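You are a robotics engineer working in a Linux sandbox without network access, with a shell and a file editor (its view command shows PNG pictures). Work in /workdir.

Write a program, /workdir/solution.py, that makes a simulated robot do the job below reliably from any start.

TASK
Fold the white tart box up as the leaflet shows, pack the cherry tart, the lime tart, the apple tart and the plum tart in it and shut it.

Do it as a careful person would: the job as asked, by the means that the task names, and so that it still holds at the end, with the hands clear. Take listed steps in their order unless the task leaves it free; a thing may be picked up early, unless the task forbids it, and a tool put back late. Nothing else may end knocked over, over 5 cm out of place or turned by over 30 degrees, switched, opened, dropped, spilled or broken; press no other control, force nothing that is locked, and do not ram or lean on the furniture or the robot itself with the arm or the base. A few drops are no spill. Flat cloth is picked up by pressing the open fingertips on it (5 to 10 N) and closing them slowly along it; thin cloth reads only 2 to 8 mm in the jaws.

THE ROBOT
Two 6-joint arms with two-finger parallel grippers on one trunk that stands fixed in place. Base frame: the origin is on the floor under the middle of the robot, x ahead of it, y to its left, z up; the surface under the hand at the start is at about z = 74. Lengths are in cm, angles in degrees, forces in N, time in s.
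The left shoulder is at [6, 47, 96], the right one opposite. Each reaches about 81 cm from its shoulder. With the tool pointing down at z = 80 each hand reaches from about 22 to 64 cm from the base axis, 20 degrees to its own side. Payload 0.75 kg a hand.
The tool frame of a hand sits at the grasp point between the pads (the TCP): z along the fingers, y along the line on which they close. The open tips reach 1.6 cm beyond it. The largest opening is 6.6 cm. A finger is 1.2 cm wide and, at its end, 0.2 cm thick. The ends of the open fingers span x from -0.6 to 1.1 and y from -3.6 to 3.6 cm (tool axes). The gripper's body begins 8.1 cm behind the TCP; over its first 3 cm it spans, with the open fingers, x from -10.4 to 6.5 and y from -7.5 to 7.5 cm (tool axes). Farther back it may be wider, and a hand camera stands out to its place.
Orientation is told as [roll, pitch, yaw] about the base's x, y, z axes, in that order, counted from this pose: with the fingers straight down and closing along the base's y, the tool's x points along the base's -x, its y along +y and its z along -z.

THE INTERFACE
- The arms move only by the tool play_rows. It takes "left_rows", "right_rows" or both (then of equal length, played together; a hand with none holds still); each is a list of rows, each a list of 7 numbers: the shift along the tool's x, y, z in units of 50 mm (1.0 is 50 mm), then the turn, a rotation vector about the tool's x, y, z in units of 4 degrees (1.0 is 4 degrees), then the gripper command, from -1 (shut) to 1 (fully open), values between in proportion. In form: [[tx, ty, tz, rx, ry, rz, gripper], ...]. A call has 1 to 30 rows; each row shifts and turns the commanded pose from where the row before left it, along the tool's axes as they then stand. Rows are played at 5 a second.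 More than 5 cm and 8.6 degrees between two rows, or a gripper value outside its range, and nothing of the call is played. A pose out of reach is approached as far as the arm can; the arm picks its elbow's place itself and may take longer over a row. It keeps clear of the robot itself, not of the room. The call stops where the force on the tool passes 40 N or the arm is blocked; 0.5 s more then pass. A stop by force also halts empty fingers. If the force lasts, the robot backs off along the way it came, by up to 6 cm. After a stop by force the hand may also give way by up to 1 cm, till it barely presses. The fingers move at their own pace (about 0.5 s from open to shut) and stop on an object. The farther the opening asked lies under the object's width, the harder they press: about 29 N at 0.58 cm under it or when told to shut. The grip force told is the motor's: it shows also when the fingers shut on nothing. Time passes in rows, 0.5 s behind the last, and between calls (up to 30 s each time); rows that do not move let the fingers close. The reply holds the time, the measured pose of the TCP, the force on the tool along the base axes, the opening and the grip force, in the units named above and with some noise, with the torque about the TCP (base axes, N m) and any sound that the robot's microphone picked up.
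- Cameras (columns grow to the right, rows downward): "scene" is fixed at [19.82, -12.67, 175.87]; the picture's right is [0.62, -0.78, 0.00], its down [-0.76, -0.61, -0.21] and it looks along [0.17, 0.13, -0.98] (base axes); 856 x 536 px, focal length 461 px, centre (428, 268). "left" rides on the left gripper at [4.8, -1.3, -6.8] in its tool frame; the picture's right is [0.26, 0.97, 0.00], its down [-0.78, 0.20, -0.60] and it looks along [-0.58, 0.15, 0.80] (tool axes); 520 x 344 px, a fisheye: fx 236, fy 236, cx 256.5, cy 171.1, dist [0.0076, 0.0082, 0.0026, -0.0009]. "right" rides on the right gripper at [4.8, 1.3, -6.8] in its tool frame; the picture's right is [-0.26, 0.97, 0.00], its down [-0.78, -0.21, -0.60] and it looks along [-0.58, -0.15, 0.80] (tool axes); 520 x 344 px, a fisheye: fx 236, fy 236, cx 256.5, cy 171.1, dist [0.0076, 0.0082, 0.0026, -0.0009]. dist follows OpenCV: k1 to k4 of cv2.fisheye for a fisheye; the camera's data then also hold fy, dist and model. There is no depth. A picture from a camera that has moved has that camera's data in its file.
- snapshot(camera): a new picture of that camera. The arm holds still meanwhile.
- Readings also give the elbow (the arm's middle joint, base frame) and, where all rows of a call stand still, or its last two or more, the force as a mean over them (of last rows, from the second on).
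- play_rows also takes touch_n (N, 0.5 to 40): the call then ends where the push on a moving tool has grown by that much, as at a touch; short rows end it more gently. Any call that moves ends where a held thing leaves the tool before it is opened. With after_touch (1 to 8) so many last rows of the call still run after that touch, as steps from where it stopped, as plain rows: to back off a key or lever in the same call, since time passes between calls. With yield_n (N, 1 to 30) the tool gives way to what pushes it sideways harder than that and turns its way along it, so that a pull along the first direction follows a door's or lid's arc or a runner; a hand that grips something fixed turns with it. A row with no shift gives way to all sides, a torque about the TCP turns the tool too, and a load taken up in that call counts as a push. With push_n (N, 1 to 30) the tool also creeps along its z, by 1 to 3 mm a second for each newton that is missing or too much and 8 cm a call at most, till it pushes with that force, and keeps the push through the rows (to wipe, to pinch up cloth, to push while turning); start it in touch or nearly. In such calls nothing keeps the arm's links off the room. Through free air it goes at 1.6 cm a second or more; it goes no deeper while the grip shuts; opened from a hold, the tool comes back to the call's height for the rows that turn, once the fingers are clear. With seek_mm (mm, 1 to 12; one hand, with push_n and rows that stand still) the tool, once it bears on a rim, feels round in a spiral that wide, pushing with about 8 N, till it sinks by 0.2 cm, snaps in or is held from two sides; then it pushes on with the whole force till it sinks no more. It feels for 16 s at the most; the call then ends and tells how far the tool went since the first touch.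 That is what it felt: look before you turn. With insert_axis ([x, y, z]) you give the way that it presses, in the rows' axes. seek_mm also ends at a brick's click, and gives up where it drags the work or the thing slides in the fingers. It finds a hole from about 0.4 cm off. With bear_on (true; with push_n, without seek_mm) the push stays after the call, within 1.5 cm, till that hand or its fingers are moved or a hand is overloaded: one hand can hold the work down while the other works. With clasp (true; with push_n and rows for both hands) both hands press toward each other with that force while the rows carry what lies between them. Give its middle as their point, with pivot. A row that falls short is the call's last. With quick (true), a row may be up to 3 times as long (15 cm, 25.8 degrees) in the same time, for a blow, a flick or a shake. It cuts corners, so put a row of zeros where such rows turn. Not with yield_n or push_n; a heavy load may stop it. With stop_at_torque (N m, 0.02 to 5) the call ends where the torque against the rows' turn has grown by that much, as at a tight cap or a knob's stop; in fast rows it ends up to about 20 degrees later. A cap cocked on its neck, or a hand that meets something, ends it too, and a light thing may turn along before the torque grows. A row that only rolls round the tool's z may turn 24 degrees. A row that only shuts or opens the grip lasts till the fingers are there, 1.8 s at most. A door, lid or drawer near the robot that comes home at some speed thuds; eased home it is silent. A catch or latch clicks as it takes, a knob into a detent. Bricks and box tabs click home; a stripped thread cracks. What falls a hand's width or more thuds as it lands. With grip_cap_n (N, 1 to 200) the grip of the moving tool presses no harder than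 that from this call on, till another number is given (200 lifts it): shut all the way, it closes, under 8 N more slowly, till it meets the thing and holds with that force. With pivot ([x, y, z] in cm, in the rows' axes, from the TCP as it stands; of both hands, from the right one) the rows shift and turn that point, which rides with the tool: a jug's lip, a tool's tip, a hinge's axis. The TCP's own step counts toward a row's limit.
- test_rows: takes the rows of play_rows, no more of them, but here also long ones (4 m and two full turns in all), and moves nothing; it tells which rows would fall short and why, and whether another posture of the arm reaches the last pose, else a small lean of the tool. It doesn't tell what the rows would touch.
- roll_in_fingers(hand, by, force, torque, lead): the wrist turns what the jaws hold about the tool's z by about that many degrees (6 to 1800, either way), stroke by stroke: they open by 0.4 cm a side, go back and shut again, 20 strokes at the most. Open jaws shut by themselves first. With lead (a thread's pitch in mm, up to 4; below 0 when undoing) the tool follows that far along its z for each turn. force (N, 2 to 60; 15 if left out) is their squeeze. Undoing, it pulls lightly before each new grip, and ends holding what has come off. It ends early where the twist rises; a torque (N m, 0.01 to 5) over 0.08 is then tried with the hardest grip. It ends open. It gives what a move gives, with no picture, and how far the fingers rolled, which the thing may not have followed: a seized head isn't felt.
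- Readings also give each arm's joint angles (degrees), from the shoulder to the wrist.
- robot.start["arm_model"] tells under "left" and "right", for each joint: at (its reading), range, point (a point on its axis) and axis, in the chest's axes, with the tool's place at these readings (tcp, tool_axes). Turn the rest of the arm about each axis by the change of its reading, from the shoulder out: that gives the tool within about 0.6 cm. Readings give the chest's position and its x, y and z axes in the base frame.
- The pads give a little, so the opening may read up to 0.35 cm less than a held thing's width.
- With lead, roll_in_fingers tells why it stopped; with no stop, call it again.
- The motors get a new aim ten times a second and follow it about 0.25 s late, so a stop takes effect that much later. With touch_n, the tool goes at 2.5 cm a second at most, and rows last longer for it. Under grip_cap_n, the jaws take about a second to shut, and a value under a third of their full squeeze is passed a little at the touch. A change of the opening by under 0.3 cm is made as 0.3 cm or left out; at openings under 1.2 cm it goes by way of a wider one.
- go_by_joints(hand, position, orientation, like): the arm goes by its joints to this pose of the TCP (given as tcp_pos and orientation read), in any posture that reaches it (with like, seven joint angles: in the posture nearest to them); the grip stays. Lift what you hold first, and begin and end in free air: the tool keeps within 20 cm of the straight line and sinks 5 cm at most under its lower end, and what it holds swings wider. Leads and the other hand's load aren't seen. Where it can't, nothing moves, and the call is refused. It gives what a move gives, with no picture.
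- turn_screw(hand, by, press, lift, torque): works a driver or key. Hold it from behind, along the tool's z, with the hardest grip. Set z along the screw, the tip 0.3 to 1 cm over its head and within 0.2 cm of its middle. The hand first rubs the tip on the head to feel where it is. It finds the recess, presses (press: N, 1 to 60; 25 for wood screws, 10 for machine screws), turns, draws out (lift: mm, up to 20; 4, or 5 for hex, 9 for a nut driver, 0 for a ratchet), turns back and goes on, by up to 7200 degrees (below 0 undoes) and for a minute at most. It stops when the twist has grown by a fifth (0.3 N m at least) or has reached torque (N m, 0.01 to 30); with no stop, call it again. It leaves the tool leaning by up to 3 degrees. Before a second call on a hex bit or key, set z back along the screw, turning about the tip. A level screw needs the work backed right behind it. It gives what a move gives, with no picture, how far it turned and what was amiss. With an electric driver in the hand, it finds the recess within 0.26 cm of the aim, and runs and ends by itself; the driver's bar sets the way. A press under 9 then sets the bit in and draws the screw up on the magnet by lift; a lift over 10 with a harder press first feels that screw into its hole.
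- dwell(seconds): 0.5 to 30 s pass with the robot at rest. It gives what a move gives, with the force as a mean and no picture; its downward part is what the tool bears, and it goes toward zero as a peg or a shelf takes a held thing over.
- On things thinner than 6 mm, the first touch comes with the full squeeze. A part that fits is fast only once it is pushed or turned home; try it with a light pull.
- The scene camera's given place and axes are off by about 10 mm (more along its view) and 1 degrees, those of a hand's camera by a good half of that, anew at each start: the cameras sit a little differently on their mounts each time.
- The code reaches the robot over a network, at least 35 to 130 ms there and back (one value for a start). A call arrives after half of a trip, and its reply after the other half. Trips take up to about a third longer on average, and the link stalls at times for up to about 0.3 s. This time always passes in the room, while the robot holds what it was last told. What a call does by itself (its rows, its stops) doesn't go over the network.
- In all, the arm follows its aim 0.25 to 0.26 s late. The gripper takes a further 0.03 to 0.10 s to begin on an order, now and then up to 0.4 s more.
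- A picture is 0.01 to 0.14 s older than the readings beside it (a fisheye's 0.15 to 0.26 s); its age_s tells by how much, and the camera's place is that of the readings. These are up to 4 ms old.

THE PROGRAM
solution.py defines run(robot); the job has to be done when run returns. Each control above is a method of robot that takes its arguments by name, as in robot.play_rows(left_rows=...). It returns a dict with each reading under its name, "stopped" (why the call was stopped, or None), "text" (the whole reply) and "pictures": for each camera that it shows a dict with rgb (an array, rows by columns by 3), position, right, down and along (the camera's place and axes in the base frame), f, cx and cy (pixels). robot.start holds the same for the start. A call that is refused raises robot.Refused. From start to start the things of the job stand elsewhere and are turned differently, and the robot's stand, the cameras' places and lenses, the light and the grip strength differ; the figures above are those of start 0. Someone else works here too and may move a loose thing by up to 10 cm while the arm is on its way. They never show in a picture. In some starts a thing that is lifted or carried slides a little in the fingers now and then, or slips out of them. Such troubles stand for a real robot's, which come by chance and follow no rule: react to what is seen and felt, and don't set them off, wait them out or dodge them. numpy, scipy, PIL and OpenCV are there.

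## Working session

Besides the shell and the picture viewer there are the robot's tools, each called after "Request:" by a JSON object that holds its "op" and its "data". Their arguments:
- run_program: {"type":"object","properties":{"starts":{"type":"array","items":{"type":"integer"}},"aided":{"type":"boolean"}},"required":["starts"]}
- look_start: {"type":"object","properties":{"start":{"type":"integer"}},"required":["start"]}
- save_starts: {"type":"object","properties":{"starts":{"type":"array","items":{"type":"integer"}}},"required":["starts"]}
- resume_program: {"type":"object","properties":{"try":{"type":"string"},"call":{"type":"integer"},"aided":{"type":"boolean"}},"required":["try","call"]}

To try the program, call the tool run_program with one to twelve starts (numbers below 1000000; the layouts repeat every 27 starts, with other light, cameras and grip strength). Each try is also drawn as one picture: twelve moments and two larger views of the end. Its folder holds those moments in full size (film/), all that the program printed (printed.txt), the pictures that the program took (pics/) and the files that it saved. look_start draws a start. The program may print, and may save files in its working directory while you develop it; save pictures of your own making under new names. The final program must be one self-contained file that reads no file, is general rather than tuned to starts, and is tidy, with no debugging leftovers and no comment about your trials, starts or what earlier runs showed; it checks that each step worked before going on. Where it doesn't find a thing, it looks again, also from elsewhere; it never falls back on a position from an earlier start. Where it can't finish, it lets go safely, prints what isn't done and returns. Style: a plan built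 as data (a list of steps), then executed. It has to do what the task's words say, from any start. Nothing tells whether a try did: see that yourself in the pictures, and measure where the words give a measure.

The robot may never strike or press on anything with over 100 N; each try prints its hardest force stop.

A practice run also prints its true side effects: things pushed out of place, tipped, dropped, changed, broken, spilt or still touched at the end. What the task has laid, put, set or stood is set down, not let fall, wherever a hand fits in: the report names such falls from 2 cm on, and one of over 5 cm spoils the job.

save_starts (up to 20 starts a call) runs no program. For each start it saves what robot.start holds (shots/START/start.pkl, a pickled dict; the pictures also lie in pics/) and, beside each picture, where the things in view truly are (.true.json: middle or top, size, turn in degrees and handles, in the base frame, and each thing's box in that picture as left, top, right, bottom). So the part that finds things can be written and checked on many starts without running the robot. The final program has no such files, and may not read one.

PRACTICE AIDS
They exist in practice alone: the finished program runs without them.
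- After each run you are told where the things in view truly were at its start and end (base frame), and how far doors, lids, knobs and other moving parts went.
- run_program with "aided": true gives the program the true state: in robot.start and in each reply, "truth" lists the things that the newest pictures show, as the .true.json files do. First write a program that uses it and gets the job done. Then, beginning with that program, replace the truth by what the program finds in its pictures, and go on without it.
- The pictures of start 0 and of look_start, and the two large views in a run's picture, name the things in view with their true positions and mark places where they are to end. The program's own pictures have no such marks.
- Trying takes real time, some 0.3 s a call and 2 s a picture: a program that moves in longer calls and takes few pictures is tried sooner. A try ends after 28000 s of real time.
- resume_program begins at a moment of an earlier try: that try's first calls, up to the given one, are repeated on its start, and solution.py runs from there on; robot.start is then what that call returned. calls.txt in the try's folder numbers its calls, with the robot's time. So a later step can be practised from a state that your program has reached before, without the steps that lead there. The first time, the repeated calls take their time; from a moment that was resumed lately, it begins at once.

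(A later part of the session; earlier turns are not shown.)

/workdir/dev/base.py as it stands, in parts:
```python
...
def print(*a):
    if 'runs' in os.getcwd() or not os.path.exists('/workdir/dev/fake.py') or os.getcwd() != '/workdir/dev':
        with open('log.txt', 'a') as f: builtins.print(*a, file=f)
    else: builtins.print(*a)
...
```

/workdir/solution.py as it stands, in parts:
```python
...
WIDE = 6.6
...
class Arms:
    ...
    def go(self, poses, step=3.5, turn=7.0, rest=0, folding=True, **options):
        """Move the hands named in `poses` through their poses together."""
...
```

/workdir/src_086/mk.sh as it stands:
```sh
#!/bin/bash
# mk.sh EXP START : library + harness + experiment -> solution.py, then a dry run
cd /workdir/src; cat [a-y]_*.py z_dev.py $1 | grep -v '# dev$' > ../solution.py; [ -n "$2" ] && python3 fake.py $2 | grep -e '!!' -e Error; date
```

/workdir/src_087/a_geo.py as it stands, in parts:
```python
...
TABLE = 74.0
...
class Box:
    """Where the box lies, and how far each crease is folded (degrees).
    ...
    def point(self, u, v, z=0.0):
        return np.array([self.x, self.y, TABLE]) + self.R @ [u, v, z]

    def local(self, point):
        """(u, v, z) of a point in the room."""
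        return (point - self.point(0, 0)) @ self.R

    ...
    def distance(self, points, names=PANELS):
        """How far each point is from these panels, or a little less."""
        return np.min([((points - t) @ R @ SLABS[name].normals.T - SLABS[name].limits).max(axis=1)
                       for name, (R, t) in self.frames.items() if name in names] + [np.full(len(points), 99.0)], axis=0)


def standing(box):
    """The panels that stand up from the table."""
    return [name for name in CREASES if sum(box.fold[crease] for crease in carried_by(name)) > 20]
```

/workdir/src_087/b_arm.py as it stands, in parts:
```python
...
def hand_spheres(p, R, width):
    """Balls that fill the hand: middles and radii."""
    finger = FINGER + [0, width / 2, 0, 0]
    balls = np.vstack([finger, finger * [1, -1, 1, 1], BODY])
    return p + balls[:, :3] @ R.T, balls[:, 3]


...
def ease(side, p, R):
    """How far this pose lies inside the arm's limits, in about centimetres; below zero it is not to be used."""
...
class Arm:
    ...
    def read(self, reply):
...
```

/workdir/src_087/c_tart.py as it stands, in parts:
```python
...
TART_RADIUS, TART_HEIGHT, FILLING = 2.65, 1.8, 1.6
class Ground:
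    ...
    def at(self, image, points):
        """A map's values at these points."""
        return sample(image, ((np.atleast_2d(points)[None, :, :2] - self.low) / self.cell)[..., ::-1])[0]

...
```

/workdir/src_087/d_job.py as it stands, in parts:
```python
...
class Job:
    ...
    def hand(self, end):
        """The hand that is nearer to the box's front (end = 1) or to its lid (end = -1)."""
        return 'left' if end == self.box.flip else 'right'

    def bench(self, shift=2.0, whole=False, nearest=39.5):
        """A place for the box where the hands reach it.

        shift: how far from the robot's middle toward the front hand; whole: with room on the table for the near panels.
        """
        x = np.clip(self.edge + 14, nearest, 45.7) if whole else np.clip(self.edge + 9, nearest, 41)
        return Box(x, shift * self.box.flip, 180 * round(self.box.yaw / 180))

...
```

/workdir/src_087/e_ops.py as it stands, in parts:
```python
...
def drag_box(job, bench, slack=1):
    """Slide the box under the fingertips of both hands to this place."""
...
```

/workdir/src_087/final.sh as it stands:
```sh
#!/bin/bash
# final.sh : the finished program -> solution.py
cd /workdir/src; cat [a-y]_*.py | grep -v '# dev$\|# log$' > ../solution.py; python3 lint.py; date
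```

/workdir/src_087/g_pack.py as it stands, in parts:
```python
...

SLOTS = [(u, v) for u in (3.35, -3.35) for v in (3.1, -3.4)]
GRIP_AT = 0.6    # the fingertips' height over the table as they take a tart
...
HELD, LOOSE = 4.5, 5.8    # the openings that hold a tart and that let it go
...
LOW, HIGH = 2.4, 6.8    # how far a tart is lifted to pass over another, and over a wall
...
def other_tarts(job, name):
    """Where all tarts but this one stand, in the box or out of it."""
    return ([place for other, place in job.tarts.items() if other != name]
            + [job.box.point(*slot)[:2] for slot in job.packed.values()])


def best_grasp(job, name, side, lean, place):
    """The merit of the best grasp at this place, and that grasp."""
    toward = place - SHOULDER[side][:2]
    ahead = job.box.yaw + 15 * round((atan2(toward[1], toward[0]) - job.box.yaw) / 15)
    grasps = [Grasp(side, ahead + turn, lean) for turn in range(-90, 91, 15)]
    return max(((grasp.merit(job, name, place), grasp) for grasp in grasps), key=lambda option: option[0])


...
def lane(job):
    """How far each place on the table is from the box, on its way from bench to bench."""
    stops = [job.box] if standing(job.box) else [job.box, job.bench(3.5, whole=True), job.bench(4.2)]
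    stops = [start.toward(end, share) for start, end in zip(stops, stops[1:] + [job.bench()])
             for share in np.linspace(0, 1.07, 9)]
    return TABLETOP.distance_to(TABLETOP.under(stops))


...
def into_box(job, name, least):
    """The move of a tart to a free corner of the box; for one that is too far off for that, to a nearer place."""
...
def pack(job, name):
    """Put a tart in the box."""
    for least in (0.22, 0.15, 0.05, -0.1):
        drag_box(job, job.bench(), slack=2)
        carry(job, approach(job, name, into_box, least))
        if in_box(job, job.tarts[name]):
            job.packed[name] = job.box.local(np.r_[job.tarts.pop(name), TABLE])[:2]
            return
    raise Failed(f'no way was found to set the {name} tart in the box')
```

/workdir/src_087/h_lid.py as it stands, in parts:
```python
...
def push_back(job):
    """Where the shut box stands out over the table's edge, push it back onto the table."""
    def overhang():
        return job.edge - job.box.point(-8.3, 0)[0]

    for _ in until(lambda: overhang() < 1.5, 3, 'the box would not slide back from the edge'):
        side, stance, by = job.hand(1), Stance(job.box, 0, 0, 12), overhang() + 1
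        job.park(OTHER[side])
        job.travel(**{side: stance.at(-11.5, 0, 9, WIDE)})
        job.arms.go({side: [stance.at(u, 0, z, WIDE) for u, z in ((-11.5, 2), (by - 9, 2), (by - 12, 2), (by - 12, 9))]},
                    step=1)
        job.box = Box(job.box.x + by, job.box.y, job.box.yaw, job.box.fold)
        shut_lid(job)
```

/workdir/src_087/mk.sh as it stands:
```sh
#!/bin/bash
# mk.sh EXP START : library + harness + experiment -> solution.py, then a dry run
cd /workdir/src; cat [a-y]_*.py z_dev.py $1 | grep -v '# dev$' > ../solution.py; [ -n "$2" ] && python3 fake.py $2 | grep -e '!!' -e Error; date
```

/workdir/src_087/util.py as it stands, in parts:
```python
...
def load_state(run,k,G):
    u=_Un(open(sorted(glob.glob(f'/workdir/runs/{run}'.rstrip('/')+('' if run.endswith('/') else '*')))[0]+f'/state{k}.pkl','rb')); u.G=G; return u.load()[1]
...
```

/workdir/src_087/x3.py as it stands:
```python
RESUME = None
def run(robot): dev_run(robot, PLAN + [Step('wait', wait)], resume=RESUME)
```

```bash
cd /workdir/runs; for s in 1154 1135; do sed -n '/^STEP 10/,$p' 087_start$s/log.txt | grep -v "^\[\|TRUTH" | cut -c1-125; echo; done; grep -B6 -A1 "passed its limit" 087_start1151/log.txt | cut -c1-170 | head -9; sed -n 80,218p ../src/g_pack.py
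```

```text
STEP 10 after call 349 t=532 pack ['cherry']
   TART cherry left lean 0 looks -30 -90 merit 0.84 [43.75 28.5 ] [43.49 28.37] -> [39.58  5.25]
   SEE [42.94  2.06  0.17] {'front': 88.7, 'rim': 90.1, 'inner': 90.0, 'side+': 89.6, 'front ear+': 90.0, 'back ear+': 93.0, 
   ENDING 0.84 -90 [39.58  5.15]
   SET cherry [39.58  5.15] [39.33  5.28]
STEP 11 after call 366 t=561 pack ['lime']
   TART lime right lean 0 looks 45 90 merit 0.8 [ 43.14 -36.49] [ 43.13 -36.56] -> [39.6  -1.35]
   SEE [42.33  2.18  1.33] {'front': 90.7, 'rim': 90.2, 'inner': 90.0, 'side+': 89.8, 'front ear+': 90.0, 'back ear+': 93.9, 
   ENDING 0.77 91 [39.06 -1.3 ]
   SET lime [39.06 -1.3 ] [38.81 -1.05]
STEP 12 after call 386 t=591 pack ['apple']
   TART apple left lean 0 looks -14 -89 merit 0.65 [54.5  28.75] [54.41 28.82] -> [45.61  5.35]
   SEE [42.21  2.19  1.29] {'front': 89.2, 'rim': 90.2, 'inner': 90.0, 'side+': 89.2, 'front ear+': 90.0, 'back ear+': 94.0, 
   ENDING 0.65 -89 [45.49  5.37]
   SET apple [45.49  5.37] [45.74  5.37]
STEP 13 after call 406 t=623 pack ['plum']
   ASIDE plum [ 63.25 -34.75] 1.2
   TART plum right lean 5 looks -14 31 merit 0.84 [ 63.75 -37.  ] [ 63.78 -37.43] -> [ 63.25 -34.75]
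   SET plum [ 63.25 -34.75] [ 63.2  -34.54]
   ASIDE plum [ 63.25 -34.5 ] 1.2
   TART plum right lean 5 looks 31 31 merit 0.85 [ 63.2  -34.54] [ 63.17 -34.53] -> [ 63.25 -34.5 ]
   SET plum [ 63.25 -34.5 ] [ 63.09 -34.42]
   ASIDE plum [ 63.  -34.5] 1.3
   TART plum right lean 5 looks 31 31 merit 0.86 [ 63.09 -34.42] [ 63.09 -34.43] -> [ 63.  -34.5]
   SET plum [ 63.  -34.5] [ 62.61 -34.69]
   TART plum right lean 15 looks 16 106 merit -0.08 [ 62.61 -34.69] [ 62.61 -34.76] -> [45.63 -1.13]
   SEE [42.3   2.24  0.55] {'front': 89.9, 'rim': 90.2, 'inner': 90.0, 'side+': 90.2, 'front ear+': 90.0, 'back ear+': 94.1, 
   ENDING -0.11 106 [45.68 -1.13]
   SET plum [ 62.61 -34.76] [ 62.7  -34.54]
FAILED no way was found to set the plum tart in the box

STEP 10 after call 368 t=534 pack ['cherry']
   TART cherry left lean 0 looks -30 -90 merit 0.84 [39.2  29.49] [39.19 29.5 ] -> [38.88  5.11]
   SEE [42.32  1.87 -0.03] {'front': 88.3, 'rim': 90.1, 'inner': 90.0, 'side+': 89.5, 'front ear+': 90.0, 'back ear+': 90.8, 
   ENDING 0.84 -90 [38.97  4.97]
   SET cherry [38.97  4.97] [38.59  4.97]
STEP 11 after call 386 t=562 pack ['lime']
   TART lime right lean 0 looks 0 90 merit 0.73 [ 34.5  -40.25] [ 34.26 -40.18] -> [38.97 -1.53]
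   SEE [41.94  2.13  0.83] {'front': 89.4, 'rim': 90.1, 'inner': 90.0, 'side+': 89.0, 'front ear+': 90.0, 'back ear+': 91.4, 
   ENDING 0.72 91 [38.64 -1.32]
   SET lime [38.64 -1.32] [38.01 -0.82]
STEP 12 after call 405 t=592 pack ['apple']
   TART apple left lean 0 looks -14 -89 merit 0.69 [50.8  29.52] [50.77 29.49] -> [45.24  5.28]
   SEE [41.25  2.05  1.74] {'front': 88.0, 'rim': 90.1, 'inner': 90.0, 'side+': 89.4, 'front ear+': 90.0, 'back ear+': 91.5, 
   ENDING 0.69 -88 [44.5   5.25]
   SET apple [44.5   5.25] [44.38  5.  ]
STEP 13 after call 422 t=620 pack ['plum']
   ASIDE plum [ 63.25 -34.5 ] 1.2
   TART plum right lean 25 looks 17 17 merit 0.86 [ 70.25 -32.25] [ 70.11 -32.12] -> [ 63.25 -34.5 ]
   SET plum [ 63.25 -34.5 ] [ 63.33 -34.25]
   ASIDE plum [ 63.25 -34.5 ] 1.2
   TART plum right lean 5 looks 17 17 merit 0.89 [ 63.33 -34.25] [ 63.36 -34.25] -> [ 63.25 -34.5 ]
   SET plum [ 63.25 -34.5 ] [ 63.07 -34.45]
   ASIDE plum [ 63.  -34.5] 1.3
   TART plum right lean 5 looks 17 17 merit 0.89 [ 63.07 -34.45] [ 63.   -34.43] -> [ 63.  -34.5]
   SET plum [ 63.  -34.5] [ 62.94 -34.36]
   TART plum right lean 5 looks 17 77 merit 0.03 [ 62.94 -34.36] [ 62.9  -34.35] -> [44.7  -1.29]
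   SEE [41.42  2.2   1.55] {'front': 88.9, 'rim': 90.2, 'inner': 90.0, 'side+': 88.7, 'front ear+': 90.0, 'back ear+': 91.6, 
   ENDING -0.1 77 [44.86 -1.15]
   SET plum [ 62.9  -34.35] [ 62.73 -34.13]
FAILED no way was found to set the plum tart in the box

[64] t=85 l want [-7.99  6.    0.26] off [-0.28  0.15  0.04] r [-0.1  0.7  0.6] F [ 4. -2. 17.] T [ 0.1   0.43 -0.23] w 6.58 gf 0.0
   LEVEL -3.1 0.89
[65] t=87 l want [-7.93  6.    0.26] off [-0.51  0.15  0.03] r [-0.   0.8  0.6] F [-6.  6. 22.] T [ 0.14  0.15 -0.12] w 5.77 gf 10.6
   BITE 0.32 of 0.65
[66] t=90 l want [-7.2  6.   0.3] off [-0.13  0.09  0.01] r [ 0.7 -0.8 -1.1] F [-13.   6.  25.] T [ 0.19 -0.43  0.07] w 5.52 gf 7.9
   [67] right TRUTH ([45.1, 3.8, 74.1], -2.0, 0) {'side-': 39.3}
   !! ['stopped in row 1 (left hand): the force on the tool passed its limit at 40 N (the readings are from after the stop); the commanded pose is now the measured one']
[68] t=91 l want [-7.2  6.   8. ] off [ 0.19  0.04 -7.74] r [ 0.6 22.1 -1.2] F [-0. -0.  4.] T [-0.02 -0.25 -0.05] w 5.88 gf 0.0
   RETRY stopped in row 1 (left hand): the force on the tool passed its limit at 40 N (the readings are from after the stop); the commanded pose is now the measured one
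    return np.linalg.norm(hand_spheres(one.p, one.R, WIDE)[0] - hand_spheres(two.p, two.R, WIDE)[0], axis=1).max()


def other_tarts(job, name):
    """Where all tarts but this one stand, in the box or out of it."""
    return ([place for other, place in job.tarts.items() if other != name]
            + [job.box.point(*slot)[:2] for slot in job.packed.values()])


def best_grasp(job, name, side, lean, place):
    """The merit of the best grasp at this place, and that grasp."""
    toward = place - SHOULDER[side][:2]
    ahead = job.box.yaw + 15 * round((atan2(toward[1], toward[0]) - job.box.yaw) / 15)
    grasps = [Grasp(side, ahead + turn, lean) for turn in range(-90, 91, 15)]
    return max(((grasp.merit(job, name, place), grasp) for grasp in grasps), key=lambda option: option[0])


class Move:
    """The best way for one hand to take a tart and to set it down at one of that hand's goals."""

    def __init__(self, job, name, goals):
        self.name, self.start, highest = name, job.tarts[name], -np.inf
        for side in SIGN:
            for lean in range(0, 41, 5):
                taking, grasp = best_grasp(job, name, side, lean, self.start)
                for goal in goals[side] if taking > highest else ():
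                    setting, ending = best_grasp(job, name, side, lean, goal)
                    rank = (min(taking, setting) + (taking + setting) / 4 - lean / 80
                            - np.linalg.norm(goal - SHOULDER[side][:2]) / 25 + 2)
                    if rank > highest:
                        highest, self.merit = rank, setting if taking > 0 else taking
                        self.grasp, self.ending, self.goal = grasp, ending, goal


def in_box(job, place):
    return np.abs(job.box.local(np.r_[place, TABLE])[:2]).max() < 6


def spot(job, side, name, near, least=0.7):
    """Where this hand's camera shows a tart that should be at about this place; None if it shows none."""
    view = job.view(side)
    return locate_on_card(view, near) if in_box(job, near) else locate_tart(view, name, near, least)


def approach(job, name, choose, *arguments):
    """Bring a hand over a tart, and see that it is still there. choose: gives the move from what is known."""
    for _ in range(6):
        move = choose(job, name, *arguments)
        side = move.grasp.side
        job.park(OTHER[side])
        job.travel(**{side: move.grasp.at(move.start, back=7)})
        seen = spot(job, side, name, move.start)
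        log('   TART', name, side, 'lean', move.grasp.lean, 'looks', round(move.grasp.look), round(move.ending.look), 'merit', round(move.merit, 2), move.start, seen, '->', move.goal)  # log
        if seen is None:
            scout(job)
            continue
        job.tarts[name] = seen
        if np.linalg.norm(seen - move.start) < 1.2:
            move.start = seen
            return move
    raise Failed(f'the {name} tart is not where it was seen')


def holds_tart(arm):
    return 3.8 < arm.opening < 5.7


def take(job, move):
    """Close the hand lightly on a tart."""
    grasp, side, arm = move.grasp, move.grasp.side, job.arms[move.grasp.side]
    above, about = grasp.at(move.start, back=2.2), grasp.at(move.start)
    job.arms.settle(side, above, step=2)
    if arm.miss(above)[2] > -1:
        seen = spot(job, side, move.name, move.start, least=0.45)
        if seen is None or np.linalg.norm(seen - move.start) > 0.7:
            raise Stopped(f'the {move.name} tart is not under the hand')
        job.arms.go({side: [about]}, step=0.8, rest=1)
    if arm.miss(about)[2] > -1:
        job.arms.go({side: [grasp.at(move.start, width=0, rows=8)]}, grip_cap_n=GENTLE)
    if not holds_tart(arm):
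        job.missed.append(about)
        raise Stopped(f'the {move.name} tart is not in the jaws')


def bring(job, move):
    """Carry the tart over its goal, as low as can be. A goal in the box follows the box as it is then seen."""
    grasp, start, ending, goal, side = move.grasp, move.start, move.ending, move.goal, move.grasp.side
    line = np.linspace(start, goal, 25)
    walled = job.box.distance(np.c_[line, np.full(25, TABLE + 3)], standing(job.box)) < 7
    rise = line[max(walled.argmax() - 1, 0)] if walled.any() else goal
    top, turned = HIGH if walled.any() else LOW, grasp if walled[0] else ending
    job.arms.go({side: [grasp.at(start, LOW, 0, rows=3), turned.at(rise, LOW, 0), turned.at(rise, top, 0),
                        ending.at(goal, top, 0)]}, step=2, turn=6, rest=2, folding=False)
    if in_box(job, goal):
        slot = job.box.local(np.r_[goal, TABLE])
        job.look([job.view(hand) for hand in SIGN])
        move.goal = job.box.point(*slot)[:2]
        merit, move.ending = best_grasp(job, move.name, side, grasp.lean, move.goal)
        log('   ENDING', round(merit, 2), round(move.ending.look), move.goal)  # log
        if merit < -0.1:
            raise Stopped('the box has been moved out of reach')
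        job.arms.go({side: [move.ending.at(move.goal, top, 0)]}, step=2, turn=6, folding=False)


def set_down(job, move):
    """Lower the tart till it stands, and draw the fingers off it."""
    ending, goal, side = move.ending, move.goal, move.ending.side
    lift = CARD * (int(in_box(job, goal)) - int(in_box(job, move.start)))
    job.arms.settle(side, ending.at(goal, LOW, 0), step=1.2, folding=False)
    job.arms.go({side: [ending.at(goal, lift - 0.1, 0)]}, step=0.6, rest=1, folding=False)
    job.arms.go({side: [ending.at(goal, lift, LOOSE, rows=4)]})
    job.arms.go({side: [ending.at(goal, 0, LOOSE, 2.2), ending.at(goal, 3, LOOSE, 4), ending.at(goal, 3, WIDE, 6)]},
                step=1.5, rest=2, grip_cap_n=200)


def carry(job, move):
    """Move a tart and see that it is at its goal; where the way is barred, put it back."""
    name, arm = move.name, job.arms[move.grasp.side]
    take(job, move)
    try:
        try:
            bring(job, move)
        except Stopped:
            if not holds_tart(arm):
                raise
            move.ending, move.goal = move.grasp, move.start
            job.arms.go({arm.side: [raised(arm.here(0), TABLE + HIGH + 2), move.ending.at(move.goal, HIGH, 0)]},
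                        step=2, turn=6, folding=False)
        set_down(job, move)
    finally:
        job.tarts[name] = move.goal if arm.width > 0 else arm.true_pose()[0][:2]
    seen = spot(job, arm.side, name, move.goal)
    log('   SET', name, move.goal, seen)  # log
    if seen is None:
        scout(job)
    else:
        job.tarts[name] = seen
    if np.linalg.norm(job.tarts[name] - move.goal) > 1.5:
        raise Stopped(f'the {name} tart is not where it was set down')
```

```bash
cd /workdir/src; cat > t56.py <<'E'
from t51 import *
def parts(g,job,name,place):
    pose=g.at(place); e=[ease(g.side,pose.p+l*Z,pose.R)-.5 for l in (0,HIGH)]
    middles,radii=map(np.concatenate,zip(*(hand_spheres(pose.p,pose.R,w) for w in (HELD,LOOSE))))
    h=middles[:,2]-TABLE
    w=(job.box.distance(middles,standing(job.box))-radii).min()+.5; ear=(job.box.distance(middles,('back ear+','back ear-'))-radii).min()-.4
    t=min((np.maximum(np.linalg.norm(middles[:,:2]-o,axis=1)-TART_RADIUS,h-TART_HEIGHT)-radii).min()+.1 for o in other_tarts(job,name))
    return np.round([*e,w,ear,t],2)
for run in sys.argv[1:]:
    job=load_state(run+'/',13,G); b0=job.box
    print(run,round(b0.x,1),round(b0.y,1),round(b0.yaw,1),{k:v.round(1) for k,v in job.packed.items()},{k:round(v) for k,v in b0.fold.items() if 'back ear' in k})
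    job.tarts['plum']=np.array([55.,-34.])
    for dx,dy in ((0,0),(-1,0),(-2,0),(-3,0),(0,-2),(0,-4),(-2,-2)):
        job.box=Box(b0.x+dx,b0.y+dy,b0.yaw,b0.fold)
        m=into_box(job,'plum',-9)
        print('  ',dx,dy,round(m.merit,2),m.ending.side,m.ending.lean,round(m.ending.look),job.box.local(np.r_[m.goal,74])[:2],parts(m.ending,job,'plum',m.goal))
E
python t56.py 087_start1154 087_start1135; cd ../runs; for d in 087_start* 086_start*; do echo "$d $(grep ENDING $d/log.txt | awk '{printf "%s ",$2}') aside: $(sed -n '/^STEP 10/,/^STEP 14/p' $d/log.txt | grep -c ASIDE) x: $(sed -n '/^STEP 13/,/^STEP 14/p' $d/log.txt | grep SEE | tail -1 | cut -c8-27)"; done
```

```text
087_start1154 42.2 2.2 1.3 {'cherry': array([-3.6,  3.2]), 'lime': array([-3.6, -3.1]), 'apple': array([3.6, 3.1])} {'back ear+': 94, 'back ear-': 92}
   0 0 -0.08 right 15 106 [ 3.35 -3.4 ] [ 1.08  0.73  0.27 -0.08  0.9 ]
   -1 0 0.0 right 5 76 [ 3.35 -3.4 ] [0.45 0.03 0.57 0.   0.63]
   -2 0 0.26 right 5 91 [ 3.35 -3.4 ] [0.88 0.46 0.77 0.28 0.73]
   -3 0 0.26 right 5 91 [ 3.35 -3.4 ] [1.52 1.1  0.77 0.28 0.73]
   0 -2 0.26 right 5 91 [ 3.35 -3.4 ] [1.04 0.63 0.77 0.28 0.73]
   0 -4 0.64 right 0 91 [ 3.35 -3.4 ] [1.2  0.78 0.86 0.75 0.7 ]
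   -2 -2 0.58 right 0 91 [ 3.35 -3.4 ] [1.04 0.62 0.86 0.75 0.7 ]
087_start1135 41.2 2.0 1.7 {'cherry': array([-3.7,  3.1]), 'lime': array([-4. , -2.9]), 'apple': array([3.2, 2.9])} {'back ear+': 92, 'back ear-': 93}
   0 0 0.03 right 5 77 [ 3.35 -3.44] [0.52 0.11 0.55 0.03 0.88]
   -1 0 0.29 right 5 92 [ 3.35 -3.44] [0.95 0.54 0.77 0.32 1.  ]
   -2 0 0.29 right 5 92 [ 3.35 -3.44] [1.59 1.17 0.77 0.32 1.  ]
   -3 0 0.39 right 0 92 [ 3.35 -3.44] [0.83 0.42 0.84 0.79 1.01]
   0 -2 0.29 right 5 92 [ 3.35 -3.44] [1.79 1.36 0.77 0.32 1.  ]
   0 -4 0.73 right 0 92 [ 3.35 -3.44] [1.95 1.53 0.84 0.79 1.01]
   -2 -2 0.73 right 0 92 [ 3.35 -3.44] [1.77 1.34 0.84 0.79 1.01]
087_start1135 0.84 0.72 0.69 -0.1  aside: 3 x: [41.42  2.2   1.55] 
087_start1136 0.85 0.76 0.65 0.24  aside: 0 x: [39.45  2.15 -0.81] 
087_start1138 0.85 0.73 0.71 0.31  aside: 0 x: [38.9   2.46  0.67] 
087_start1139 0.84 0.72 0.78 0.25  aside: 0 x: [40.5   2.52 -1.77] 
087_start1141 0.85 0.75 0.7 0.21  aside: 0 x: [40.27  1.6   3.37] 
087_start1144 0.84 0.74 0.69 0.0  aside: 0 x: [40.83  2.66  0.03] 
087_start1149 0.72 0.84 0.06 0.65  aside: 2 x: [ 41.95  -2.53 178.1
087_start1151 0.84 0.72 0.67 0.29  aside: 3 x: [39.71  2.35  0.4 ] 
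087_start1154 0.84 0.77 0.65 -0.11  aside: 3 x: [42.3   2.24  0.55] 
087_start1158 0.85 0.48 0.73 0.31  aside: 0 x: [38.92  2.27  0.63] 
087_start1160 0.85 0.72 0.65 0.27  aside: 0 x: [39.95  1.82  2.66] 
087_start1181 0.84 0.73 0.7 0.12  aside: 3 x: [41.63  1.94  1.  ] 
086_start1110 0.84 0.73 0.67 0.32  aside: 0 x: [39.19  2.19  0.78] 
086_start1112 0.84 0.75 0.68 0.32  aside: 0 x: [39.89  2.23 -2.66] 
086_start1116 0.84 0.59 0.79 0.29  aside: 0 x: [38.54  2.22  0.68] 
086_start1117 0.84 0.71 0.78 0.27  aside: 0 x: [39.38  2.21  0.13] 
086_start1118 0.84 0.74 0.65 0.31  aside: 0 x: [39.3   2.33  0.12] 
086_start1120 0.83 0.79 0.58 0.02  aside: 2 x: [40.58  2.34  2.37] 
086_start1122 0.74 0.83 0.33 0.8  aside: 1 x: [ 39.96  -2.26 179.4
086_start1125 0.84 0.74 0.69 0.26  aside: 0 x: [38.59  2.13  0.35] 
086_start1126 0.84 0.59 0.74 0.3  aside: 0 x: [40.28  2.51 -1.61] 
086_start1127  aside: 0 x: 
086_start1128 0.84 0.76 0.69 0.23  aside: 1 x: [39.83  2.3  -0.59] 
086_start1129 0.85 0.74 0.67 0.3  aside: 0 x: [40.13  1.97  1.15] 
```

```bash
cd /workdir/src; cat > t57.py <<'E'
from t51 import *
job=load_state('087_start1154/',13,G); b0=job.box; job.tarts={'plum':np.array([55.,-34.])}
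def best(end,slot,leans=(0,5,10)):
    return max(best_grasp(job,'plum',job.hand(end),l,job.box.point(*slot)[:2])[0] for l in leans)
for far,near,vb in ((3.35,-3.35,-3.4),(2.9,-3.5,-3.4),(2.9,-3.5,-3.2),(2.7,-3.6,-3.2)):
  print('slots',far,near,vb)
  for x in (40,41,42.2):
    out=[]
    for y in (0,1.2,2.5):
      r=[]
      for end,slot in ((-1,(far,vb)),(1,(far,3.1)),(-1,(near,vb))):
        job.packed={str(s):np.array(s)-[0.2,0] for s in [(u,v) for u in (far,near) for v in (3.1,vb)] if s!=slot}
        w=9
        for yaw in (-3,3):
            job.box=Box(x,y,yaw,b0.fold); w=min(w,best(end,slot))
        r.append(w)
      out.append(np.round(r,2))
    print('  ',x,*out)
E
time python t57.py
```

```text
slots 3.35 -3.35 -3.4
   40 [0.65 0.66 0.4 ] [0.26 0.66 0.4 ] [0.18 0.66 0.4 ]
   41 [0.26 0.66 0.4 ] [0.26 0.66 0.4 ] [0.03 0.66 0.4 ]
   42.2 [0.26 0.53 0.4 ] [0.03 0.66 0.4 ] [-0.17  0.66  0.4 ]
slots 2.9 -3.5 -3.4
   40 [0.49 0.61 0.12] [0.43 0.61 0.12] [0.42 0.61 0.12]
   41 [0.43 0.49 0.12] [0.43 0.61 0.12] [0.42 0.61 0.12]
   42.2 [0.43 0.49 0.12] [0.41 0.49 0.12] [-0.18  0.61  0.12]
slots 2.9 -3.5 -3.2
   40 [0.49 0.61 0.12] [0.43 0.61 0.12] [0.43 0.61 0.12]
   41 [0.43 0.49 0.12] [0.43 0.61 0.12] [0.31 0.61 0.12]
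   42.2 [0.42 0.49 0.12] [0.43 0.49 0.12] [-0.    0.61  0.12]
slots 2.7 -3.6 -3.2
   40 [0.4  0.59 0.1 ] [0.39 0.59 0.1 ] [0.39 0.59 0.1 ]
   41 [0.39 0.44 0.1 ] [0.39 0.59 0.1 ] [0.35 0.58 0.1 ]
   42.2 [0.39 0.44 0.1 ] [0.35 0.54 0.1 ] [-0.02  0.58  0.1 ]
real	0m6.932s
user	0m6.560s
sys	0m0.087s
```

```bash
cd /workdir/src; python - <<'E'
def sub(f,a,b):
    s=open(f).read(); assert s.count(a)==1,(f,a,s.count(a)); open(f,'w').write(s.replace(a,b))
sub('g_pack.py','SLOTS = [(u, v) for u in (3.35, -3.35) for v in (3.1, -3.4)]','SLOTS = [(u, v) for u in (2.95, -3.35) for v in (3.1, -3.4)]')
sub('g_pack.py','''    """Put a tart in the box."""
    for least in (0.22, 0.15, 0.05, -0.1):
        drag_box(job, job.bench(), slack=2)
''','''    """Put a tart in the box. Where the hand has too little room for that, the tart and the box are brought nearer."""
    for shift, slack, least in ((1.5, 1.5, 0.22), (0.5, 1, 0.12), (-0.5, 1, 0), (-0.5, 1, -0.1)):
        drag_box(job, job.bench(shift), slack)
''')
sub('g_pack.py','stops[1:] + [job.bench()])','stops[1:] + [job.bench(1.5)])')
E
EDGE=36.25 ./mk.sh x3.py 20; ./mk.sh x3.py 15; ./final.sh; ./mk.sh x3.py; rm -rf ../src_088; cp -r ../src ../src_088
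```

```text
!! sim time 1010.6000000000013
!! rows 510 33eb767325e48277d6e66aaef9cda7e2
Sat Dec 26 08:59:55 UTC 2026
!! sim time 1025.6000000000013
!! rows 511 55527001b9203228e18d89101eebb993
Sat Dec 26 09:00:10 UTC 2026
1881 lines; longest 121 triple blanks 0
unused top set()
unused methods/attrs set()
unused local names distance
unused local step route
unused local turn route
unused local q0 route
unused local q1 route
unused local step go
unused local turn go
unused local p camera_pose
unused local R camera_pose
unused local wood find_edges
unused local box balance
unused local points balance
unused local panel fit
unused local wide search
unused local name sweep
unused local middle find_box
unused local x find_box
unused local y find_box
unused local z find_box
unused local camera find_box
unused local lean_heading find_box
unused local lean find_box
unused local press drag_box
unused local friction drag_box
unused local pressing drag_box
unused local lifting raise_front
unused local x scout
unused local y scout
unused local camera scout
unused local name other_tarts
unused local lean best_grasp
unused local ahead best_grasp
unused local flap lid_folds
['        logs = sample(np.log(view.smooth + 12), pixels)', '        usual = np.median(np.log(view.smooth[view.wood >= min(view.wood.max(), 0.9)] + 12), axis=0)']
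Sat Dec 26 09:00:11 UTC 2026
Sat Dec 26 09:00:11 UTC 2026
```

```bash
cd /workdir/src; python - <<'E'
def sub(f,a,b):
    s=open(f).read(); assert s.count(a)==1,(f,a,s.count(a)); open(f,'w').write(s.replace(a,b))
sub('h_lid.py','''        job.arms.go({side: [stance.at(u, 0, z, WIDE) for u, z in ((-11.5, 2), (by - 9, 2), (by - 12, 2), (by - 12, 9))]},
                    step=1)
''','''        way = (-11.5, 2), (by - 9, 2), (by - 12, 2), (by - 12, 9)
        job.arms.go({side: [stance.at(u, 0, z, WIDE) for u, z in way]}, step=1)
''')
E
./final.sh | head -1; awk 'length>120' ../solution.py; ./mk.sh x3.py 15; rm -rf ../src_088; cp -r ../src ../src_088
```

```text
1881 lines; longest 120 triple blanks 0
!! sim time 1025.6000000000013
!! rows 511 55527001b9203228e18d89101eebb993
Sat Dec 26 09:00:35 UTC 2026
```

Request:
{"op": "run_program", "data": {"starts": [1208,1162,1176,1167,1172,1175,1177,1182,1183,1184,1169,1173], "aided": true}}

```text
start 1208: the program ran to its end; ended at 1083 s after 761 calls; force stops 0; side effects: none; picture: runs/088_start1208/film.png
truly, at the start (base frame, cm): white tart box middle [49.4, 2.0, 74.1], turned -169.0 degrees; cherry tart middle [42.7, 28.0, 74.9], turned 85.0 degrees; white tart box inside top [49.4, 1.8, 74.3], turned -169.0 degrees; lime tart middle [42.7, -32.8, 74.9], turned -76.0 degrees; apple tart middle [53.8, 28.4, 74.9], turned 61.0 degrees; plum tart middle [63.2, -37.6, 74.9], turned -53.0 degrees; white tart box right front ear middle [36.9, 10.6, 74.1], turned to -0.0 degrees (shut 90.0, open 0.0); white tart box right back ear middle [40.8, -10.5, 74.1], turned to 0.0 degrees (shut 90.0, open 0.0); white tart box right side middle [38.8, 0.0, 74.1], turned to 0.0 degrees (shut 90.0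, open 0.0); white tart box right lid wing middle [43.8, -20.7, 74.1], turned to 0.0 degrees (shut 90.0, open 0.0); white tart box front wall middle [47.4, 12.5, 74.1], turned to -0.0 degrees (shut 90.0, open 0.0); white tart box wall top middle [46.9, 15.4, 74.1], turned to -0.0 degrees (shut 90.0, open 0.0); white tart box inner wall middle [46.4, 18.2, 74.1], turned to -0.0 degrees (shut 90.0, open 0.0); white tart box back wall middle [51.3, -8.6, 74.1], turned to -0.0 degrees (shut 90.0, open 0.0); white tart box lid middle [53.2, -18.6, 74.1], turned to 0.0 degrees (shut 90.0, open 0.0); white tart box left front ear middle [57.9, 14.5, 74.1], turned to -0.0 degrees (shut 90.0, open 0.0)
truly, at the end (base frame, cm): white tart box middle [46.5, 2.3, 74.1], turned -179.0 degrees; cherry tart middle [43.1, 4.9, 75.2], turned 27.0 degrees; white tart box inside top [46.5, 2.1, 74.3], turned -179.0 degrees; lime tart middle [43.1, -1.4, 75.2], turned -56.0 degrees; apple tart middle [49.0, 5.2, 75.2], turned -32.0 degrees; plum tart middle [49.4, -1.4, 75.2], turned 50.0 degrees; white tart box lid middle [46.8, -18.6, 74.1], turned to 0.0 degrees (shut 90.0, open 0.0); white tart box right lid wing middle [37.4, -19.1, 75.2], turned to 31.4 degrees (shut 90.0, open 0.0); white tart box lid flap middle [46.9, -27.5, 75.8], turned to 53.9 degrees (shut 90.0, open 0.0); white tart box left lid wing middle [54.5, -18.9, 76.1], turned to 89.4 degrees (shut 90.0, open 0.0); white tart box back wall middle [46.7, -8.4, 74.1], turned to -0.0 degrees (shut 90.0, open 0.0); white tart box right back ear middle [41.3, -5.4, 76.7], turned to 93.2 degrees (shut 90.0, open 0.0); white tart box left back ear middle [52.0, -5.4, 76.7], turned to 92.1 degrees (shut 90.0, open 0.0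); white tart box right side middle [38.3, 2.2, 76.7], turned to 89.1 degrees (shut 90.0, open 0.0); white tart box left side middle [54.7, 2.4, 76.7], turned to 89.1 degrees (shut 90.0, open 0.0); white tart box wall top middle [46.5, 10.2, 79.3], turned to 87.9 degrees (shut 90.0, open 0.0)
truly, parts that move: white tart box right front ear turns from 90 (shut) to 0 (open) degrees: -0 at the start, -12.5 to 172 on the way, 89.6 at the end; white tart box right back ear turns from 90 (shut) to 0 (open) degrees: 0 at the start, -12.4 to 172 on the way, 93.2 at the end; white tart box right side turns from 90 (shut) to 0 (open) degrees: 0 at the start, 0 to 140.6 on the way, 89.1 at the end; white tart box right lid wing turns from 90 (shut) to 0 (open) degrees: 0 at the start, -1.5 to 67.9 on the way, 31.4 at the end; white tart box front wall turns from 90 (shut) to 0 (open) degrees: -0 at the start, -0.2 to 90.6 on the way, 89.4 at the end; white tart box wall top turns from 90 (shut) to 0 (open) degrees: -0 at the start, -0 to 88.7 on the way, 87.9 at the end; white tart box inner wall turns from 90 (shut) to 0 (open) degrees: -0 at the start, -0 to 124.8 on the way, 91 at the end; white tart box back wall turns from 90 (shut) to 0 (open) degrees: -0 at the start, -0.5 to 0.4 on the way, -0 at the end
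Trying again to make room round the blank: the lime tart is not under the hand
FAILED the wing- would not fold

start 1162: the program ran to its end; ended at 1003 s after 691 calls; force stops 0; side effects: none; picture: runs/088_start1162/film.png
truly, at the start (base frame, cm): white tart box middle [46.0, -3.2, 74.1], turned 167.0 degrees; cherry tart middle [38.0, 24.3, 74.9], turned -160.0 degrees; white tart box inside top [45.9, -3.4, 74.3], turned 167.0 degrees; lime tart middle [34.4, -39.6, 74.9], turned -102.0 degrees; apple tart middle [49.5, 24.5, 74.9], turned -151.0 degrees; plum tart middle [70.4, -31.1, 74.9], turned 100.0 degrees; white tart box right front ear middle [37.9, 9.6, 74.1], turned to -0.0 degrees (shut 90.0, open 0.0); white tart box lid middle [41.4, -23.6, 74.1], turned to 0.0 degrees (shut 90.0, open 0.0); white tart box right lid wing middle [31.9, -21.8, 74.1], turned to 0.0 degrees (shut 90.0, open 0.0); white tart box back wall middle [43.6, -13.7, 74.1], turned to -0.0 degrees (shut 90.0, open 0.0); white tart box right back ear middle [33.2, -11.3, 74.1], turned to 0.0 degrees (shut 90.0, open 0.0); white tart box right side middle [35.5, -0.9, 74.1], turned to -0.0 degrees (shut 90.0, open 0.0); white tart box front wall middle [48.3, 7.3, 74.1], turned to -0.0 degrees (shut 90.0, open 0.0); white tart box lid flap middle [39.3, -33.1, 74.1], turned to 0.0 degrees (shut 90.0, open 0.0); white tart box wall top middle [48.9, 10.1, 74.1], turned to -0.0 degrees (shut 90.0, open 0.0); white tart box left lid wing middle [50.8, -26.0, 74.1], turned to 0.0 degrees (shut 90.0, open 0.0)
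truly, at the end (base frame, cm): white tart box inside top [39.9, 3.1, 74.3], turned -176.0 degrees; white tart box wall top middle [39.4, 11.1, 79.3], turned to 89.0 degrees (shut 90.0, open 0.0); white tart box front wall middle [39.4, 11.4, 76.7], turned to 89.4 degrees (shut 90.0, open 0.0); white tart box inner wall middle [39.4, 10.7, 76.7], turned to 90.2 degrees (shut 90.0, open 0.0); white tart box lid flap middle [39.4, 10.3, 76.5], turned to 85.3 degrees (shut 90.0, open 0.0); white tart box lid middle [39.9, 2.6, 78.9], turned to 94.5 degrees (shut 90.0, open 0.0); white tart box right side middle [31.7, 2.7, 76.7], turned to 89.7 degrees (shut 90.0, open 0.0); white tart box right lid wing middle [32.2, 2.3, 76.9], turned to 89.0 degrees (shut 90.0, open 0.0); white tart box left side middle [48.0, 3.8, 76.7], turned to 89.7 degrees (shut 90.0, open 0.0); white tart box back wall middle [40.4, -5.0, 76.7], turned to 88.0 degrees (shut 90.0, open 0.0); hand wheel middle [40.3, 44.8, 75.7], turned -90.0 degrees; drain bung middle [51.8, 42.0, 77.1], turned -90.0 degrees; spindle holder middle [54.8, 42.0, 75.2], turned -90.0 degrees; press spindle middle [57.8, 42.0, 78.3], turned -90.0 degrees; tart box leaflet middle [73.8, 10.6, 87.3], turned -87.0 degrees; pressing plate middle [54.8, 53.0, 79.5], turned -90.0 degrees
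truly, parts that move: white tart box right front ear turns from 90 (shut) to 0 (open) degrees: -0 at the start, -11.8 to 172 on the way, 89.6 at the end; white tart box lid turns from 90 (shut) to 0 (open) degrees: 0 at the start, -0.4 to 94.5 on the way, 94.5 at the end; white tart box right lid wing turns from 90 (shut) to 0 (open) degrees: 0 at the start, 0 to 162.2 on the way, 89 at the end; white tart box back wall turns from 90 (shut) to 0 (open) degrees: -0 at the start, -1 to 90.6 on the way, 88 at the end; white tart box right back ear turns from 90 (shut) to 0 (open) degrees: 0 at the start, -11.8 to 172 on the way, 89.6 at the end; white tart box right side turns from 90 (shut) to 0 (open) degrees: -0 at the start, -0 to 140.3 on the way, 89.7 at the end; white tart box front wall turns from 90 (shut) to 0 (open) degrees: -0 at the start, -0.2 to 91.4 on the way, 89.4 at the end; white tart box lid flap turns from 90 (shut) to 0 (open) degrees: 0 at the start, 0 to 112.6 on the way, 85.3 at the end

start 1176: the program ran to its end; ended at 1036 s after 679 calls; force stops 0; side effects: none; picture: runs/088_start1176/film.png
truly, at the start (base frame, cm): white tart box middle [49.7, -3.7, 74.1], turned 6.0 degrees; cherry tart middle [39.1, 33.6, 74.9], turned 30.0 degrees; white tart box inside top [49.7, -3.5, 74.3], turned 6.0 degrees; lime tart middle [40.8, -38.2, 74.9], turned 103.0 degrees; apple tart middle [67.8, 30.1, 74.9], turned 135.0 degrees; plum tart middle [53.4, -34.6, 74.9], turned 103.0 degrees; white tart box left lid wing middle [38.0, 16.5, 74.1], turned to 0.0 degrees (shut 90.0, open 0.0); white tart box lid middle [47.6, 17.1, 74.1], turned to 0.0 degrees (shut 90.0, open 0.0); white tart box left back ear middle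 [38.0, 5.9, 74.1], turned to 0.0 degrees (shut 90.0, open 0.0); white tart box back wall middle [48.6, 7.0, 74.1], turned to -0.0 degrees (shut 90.0, open 0.0); white tart box lid flap middle [46.7, 26.8, 74.1], turned to 0.0 degrees (shut 90.0, open 0.0); white tart box right lid wing middle [57.2, 18.4, 74.1], turned to 0.0 degrees (shut 90.0, open 0.0); white tart box left side middle [39.0, -4.7, 74.1], turned to -0.0 degrees (shut 90.0, open 0.0); white tart box right back ear middle [59.3, 8.0, 74.1], turned to 0.0 degrees (shut 90.0, open 0.0); white tart box left front ear middle [40.1, -15.4, 74.1], turned to -0.0 degrees (shut 90.0, open 0.0); drain bung middle [51.8, 42.0, 77.1], turned -90.0 degrees
truly, at the end (base frame, cm): white tart box wall top middle [38.7, -10.2, 79.3], turned to 89.2 degrees (shut 90.0, open 0.0); white tart box front wall middle [38.7, -10.6, 76.7], turned to 89.4 degrees (shut 90.0, open 0.0); white tart box inner wall middle [38.8, -9.8, 76.7], turned to 90.0 degrees (shut 90.0, open 0.0); white tart box lid flap middle [38.8, -9.4, 76.7], turned to 85.8 degrees (shut 90.0, open 0.0); white tart box lid middle [39.2, -1.7, 79.0], turned to 93.9 degrees (shut 90.0, open 0.0); white tart box left side middle [31.0, -2.0, 76.7], turned to 89.6 degrees (shut 90.0, open 0.0); white tart box left lid wing middle [31.4, -1.5, 77.1], turned to 89.4 degrees (shut 90.0, open 0.0); white tart box right side middle [47.3, -2.8, 76.7], turned to 89.6 degrees (shut 90.0, open 0.0); white tart box back wall middle [39.6, 5.9, 76.7], turned to 87.6 degrees (shut 90.0, open 0.0); hand wheel middle [40.3, 44.8, 75.7], turned -90.0 degrees; drain bung middle [51.8, 42.0, 77.1], turned -90.0 degrees; basket handle middle [60.0, -46.8, 80.6],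 turned 0.0 degrees; spindle holder middle [54.8, 42.0, 75.2], turned -90.0 degrees; press spindle middle [57.8, 42.0, 78.3], turned -90.0 degrees; basket handle middle [60.0, -51.2, 80.6], turned 0.0 degrees; handle holder middle [60.0, -49.0, 75.1], turned 0.0 degrees
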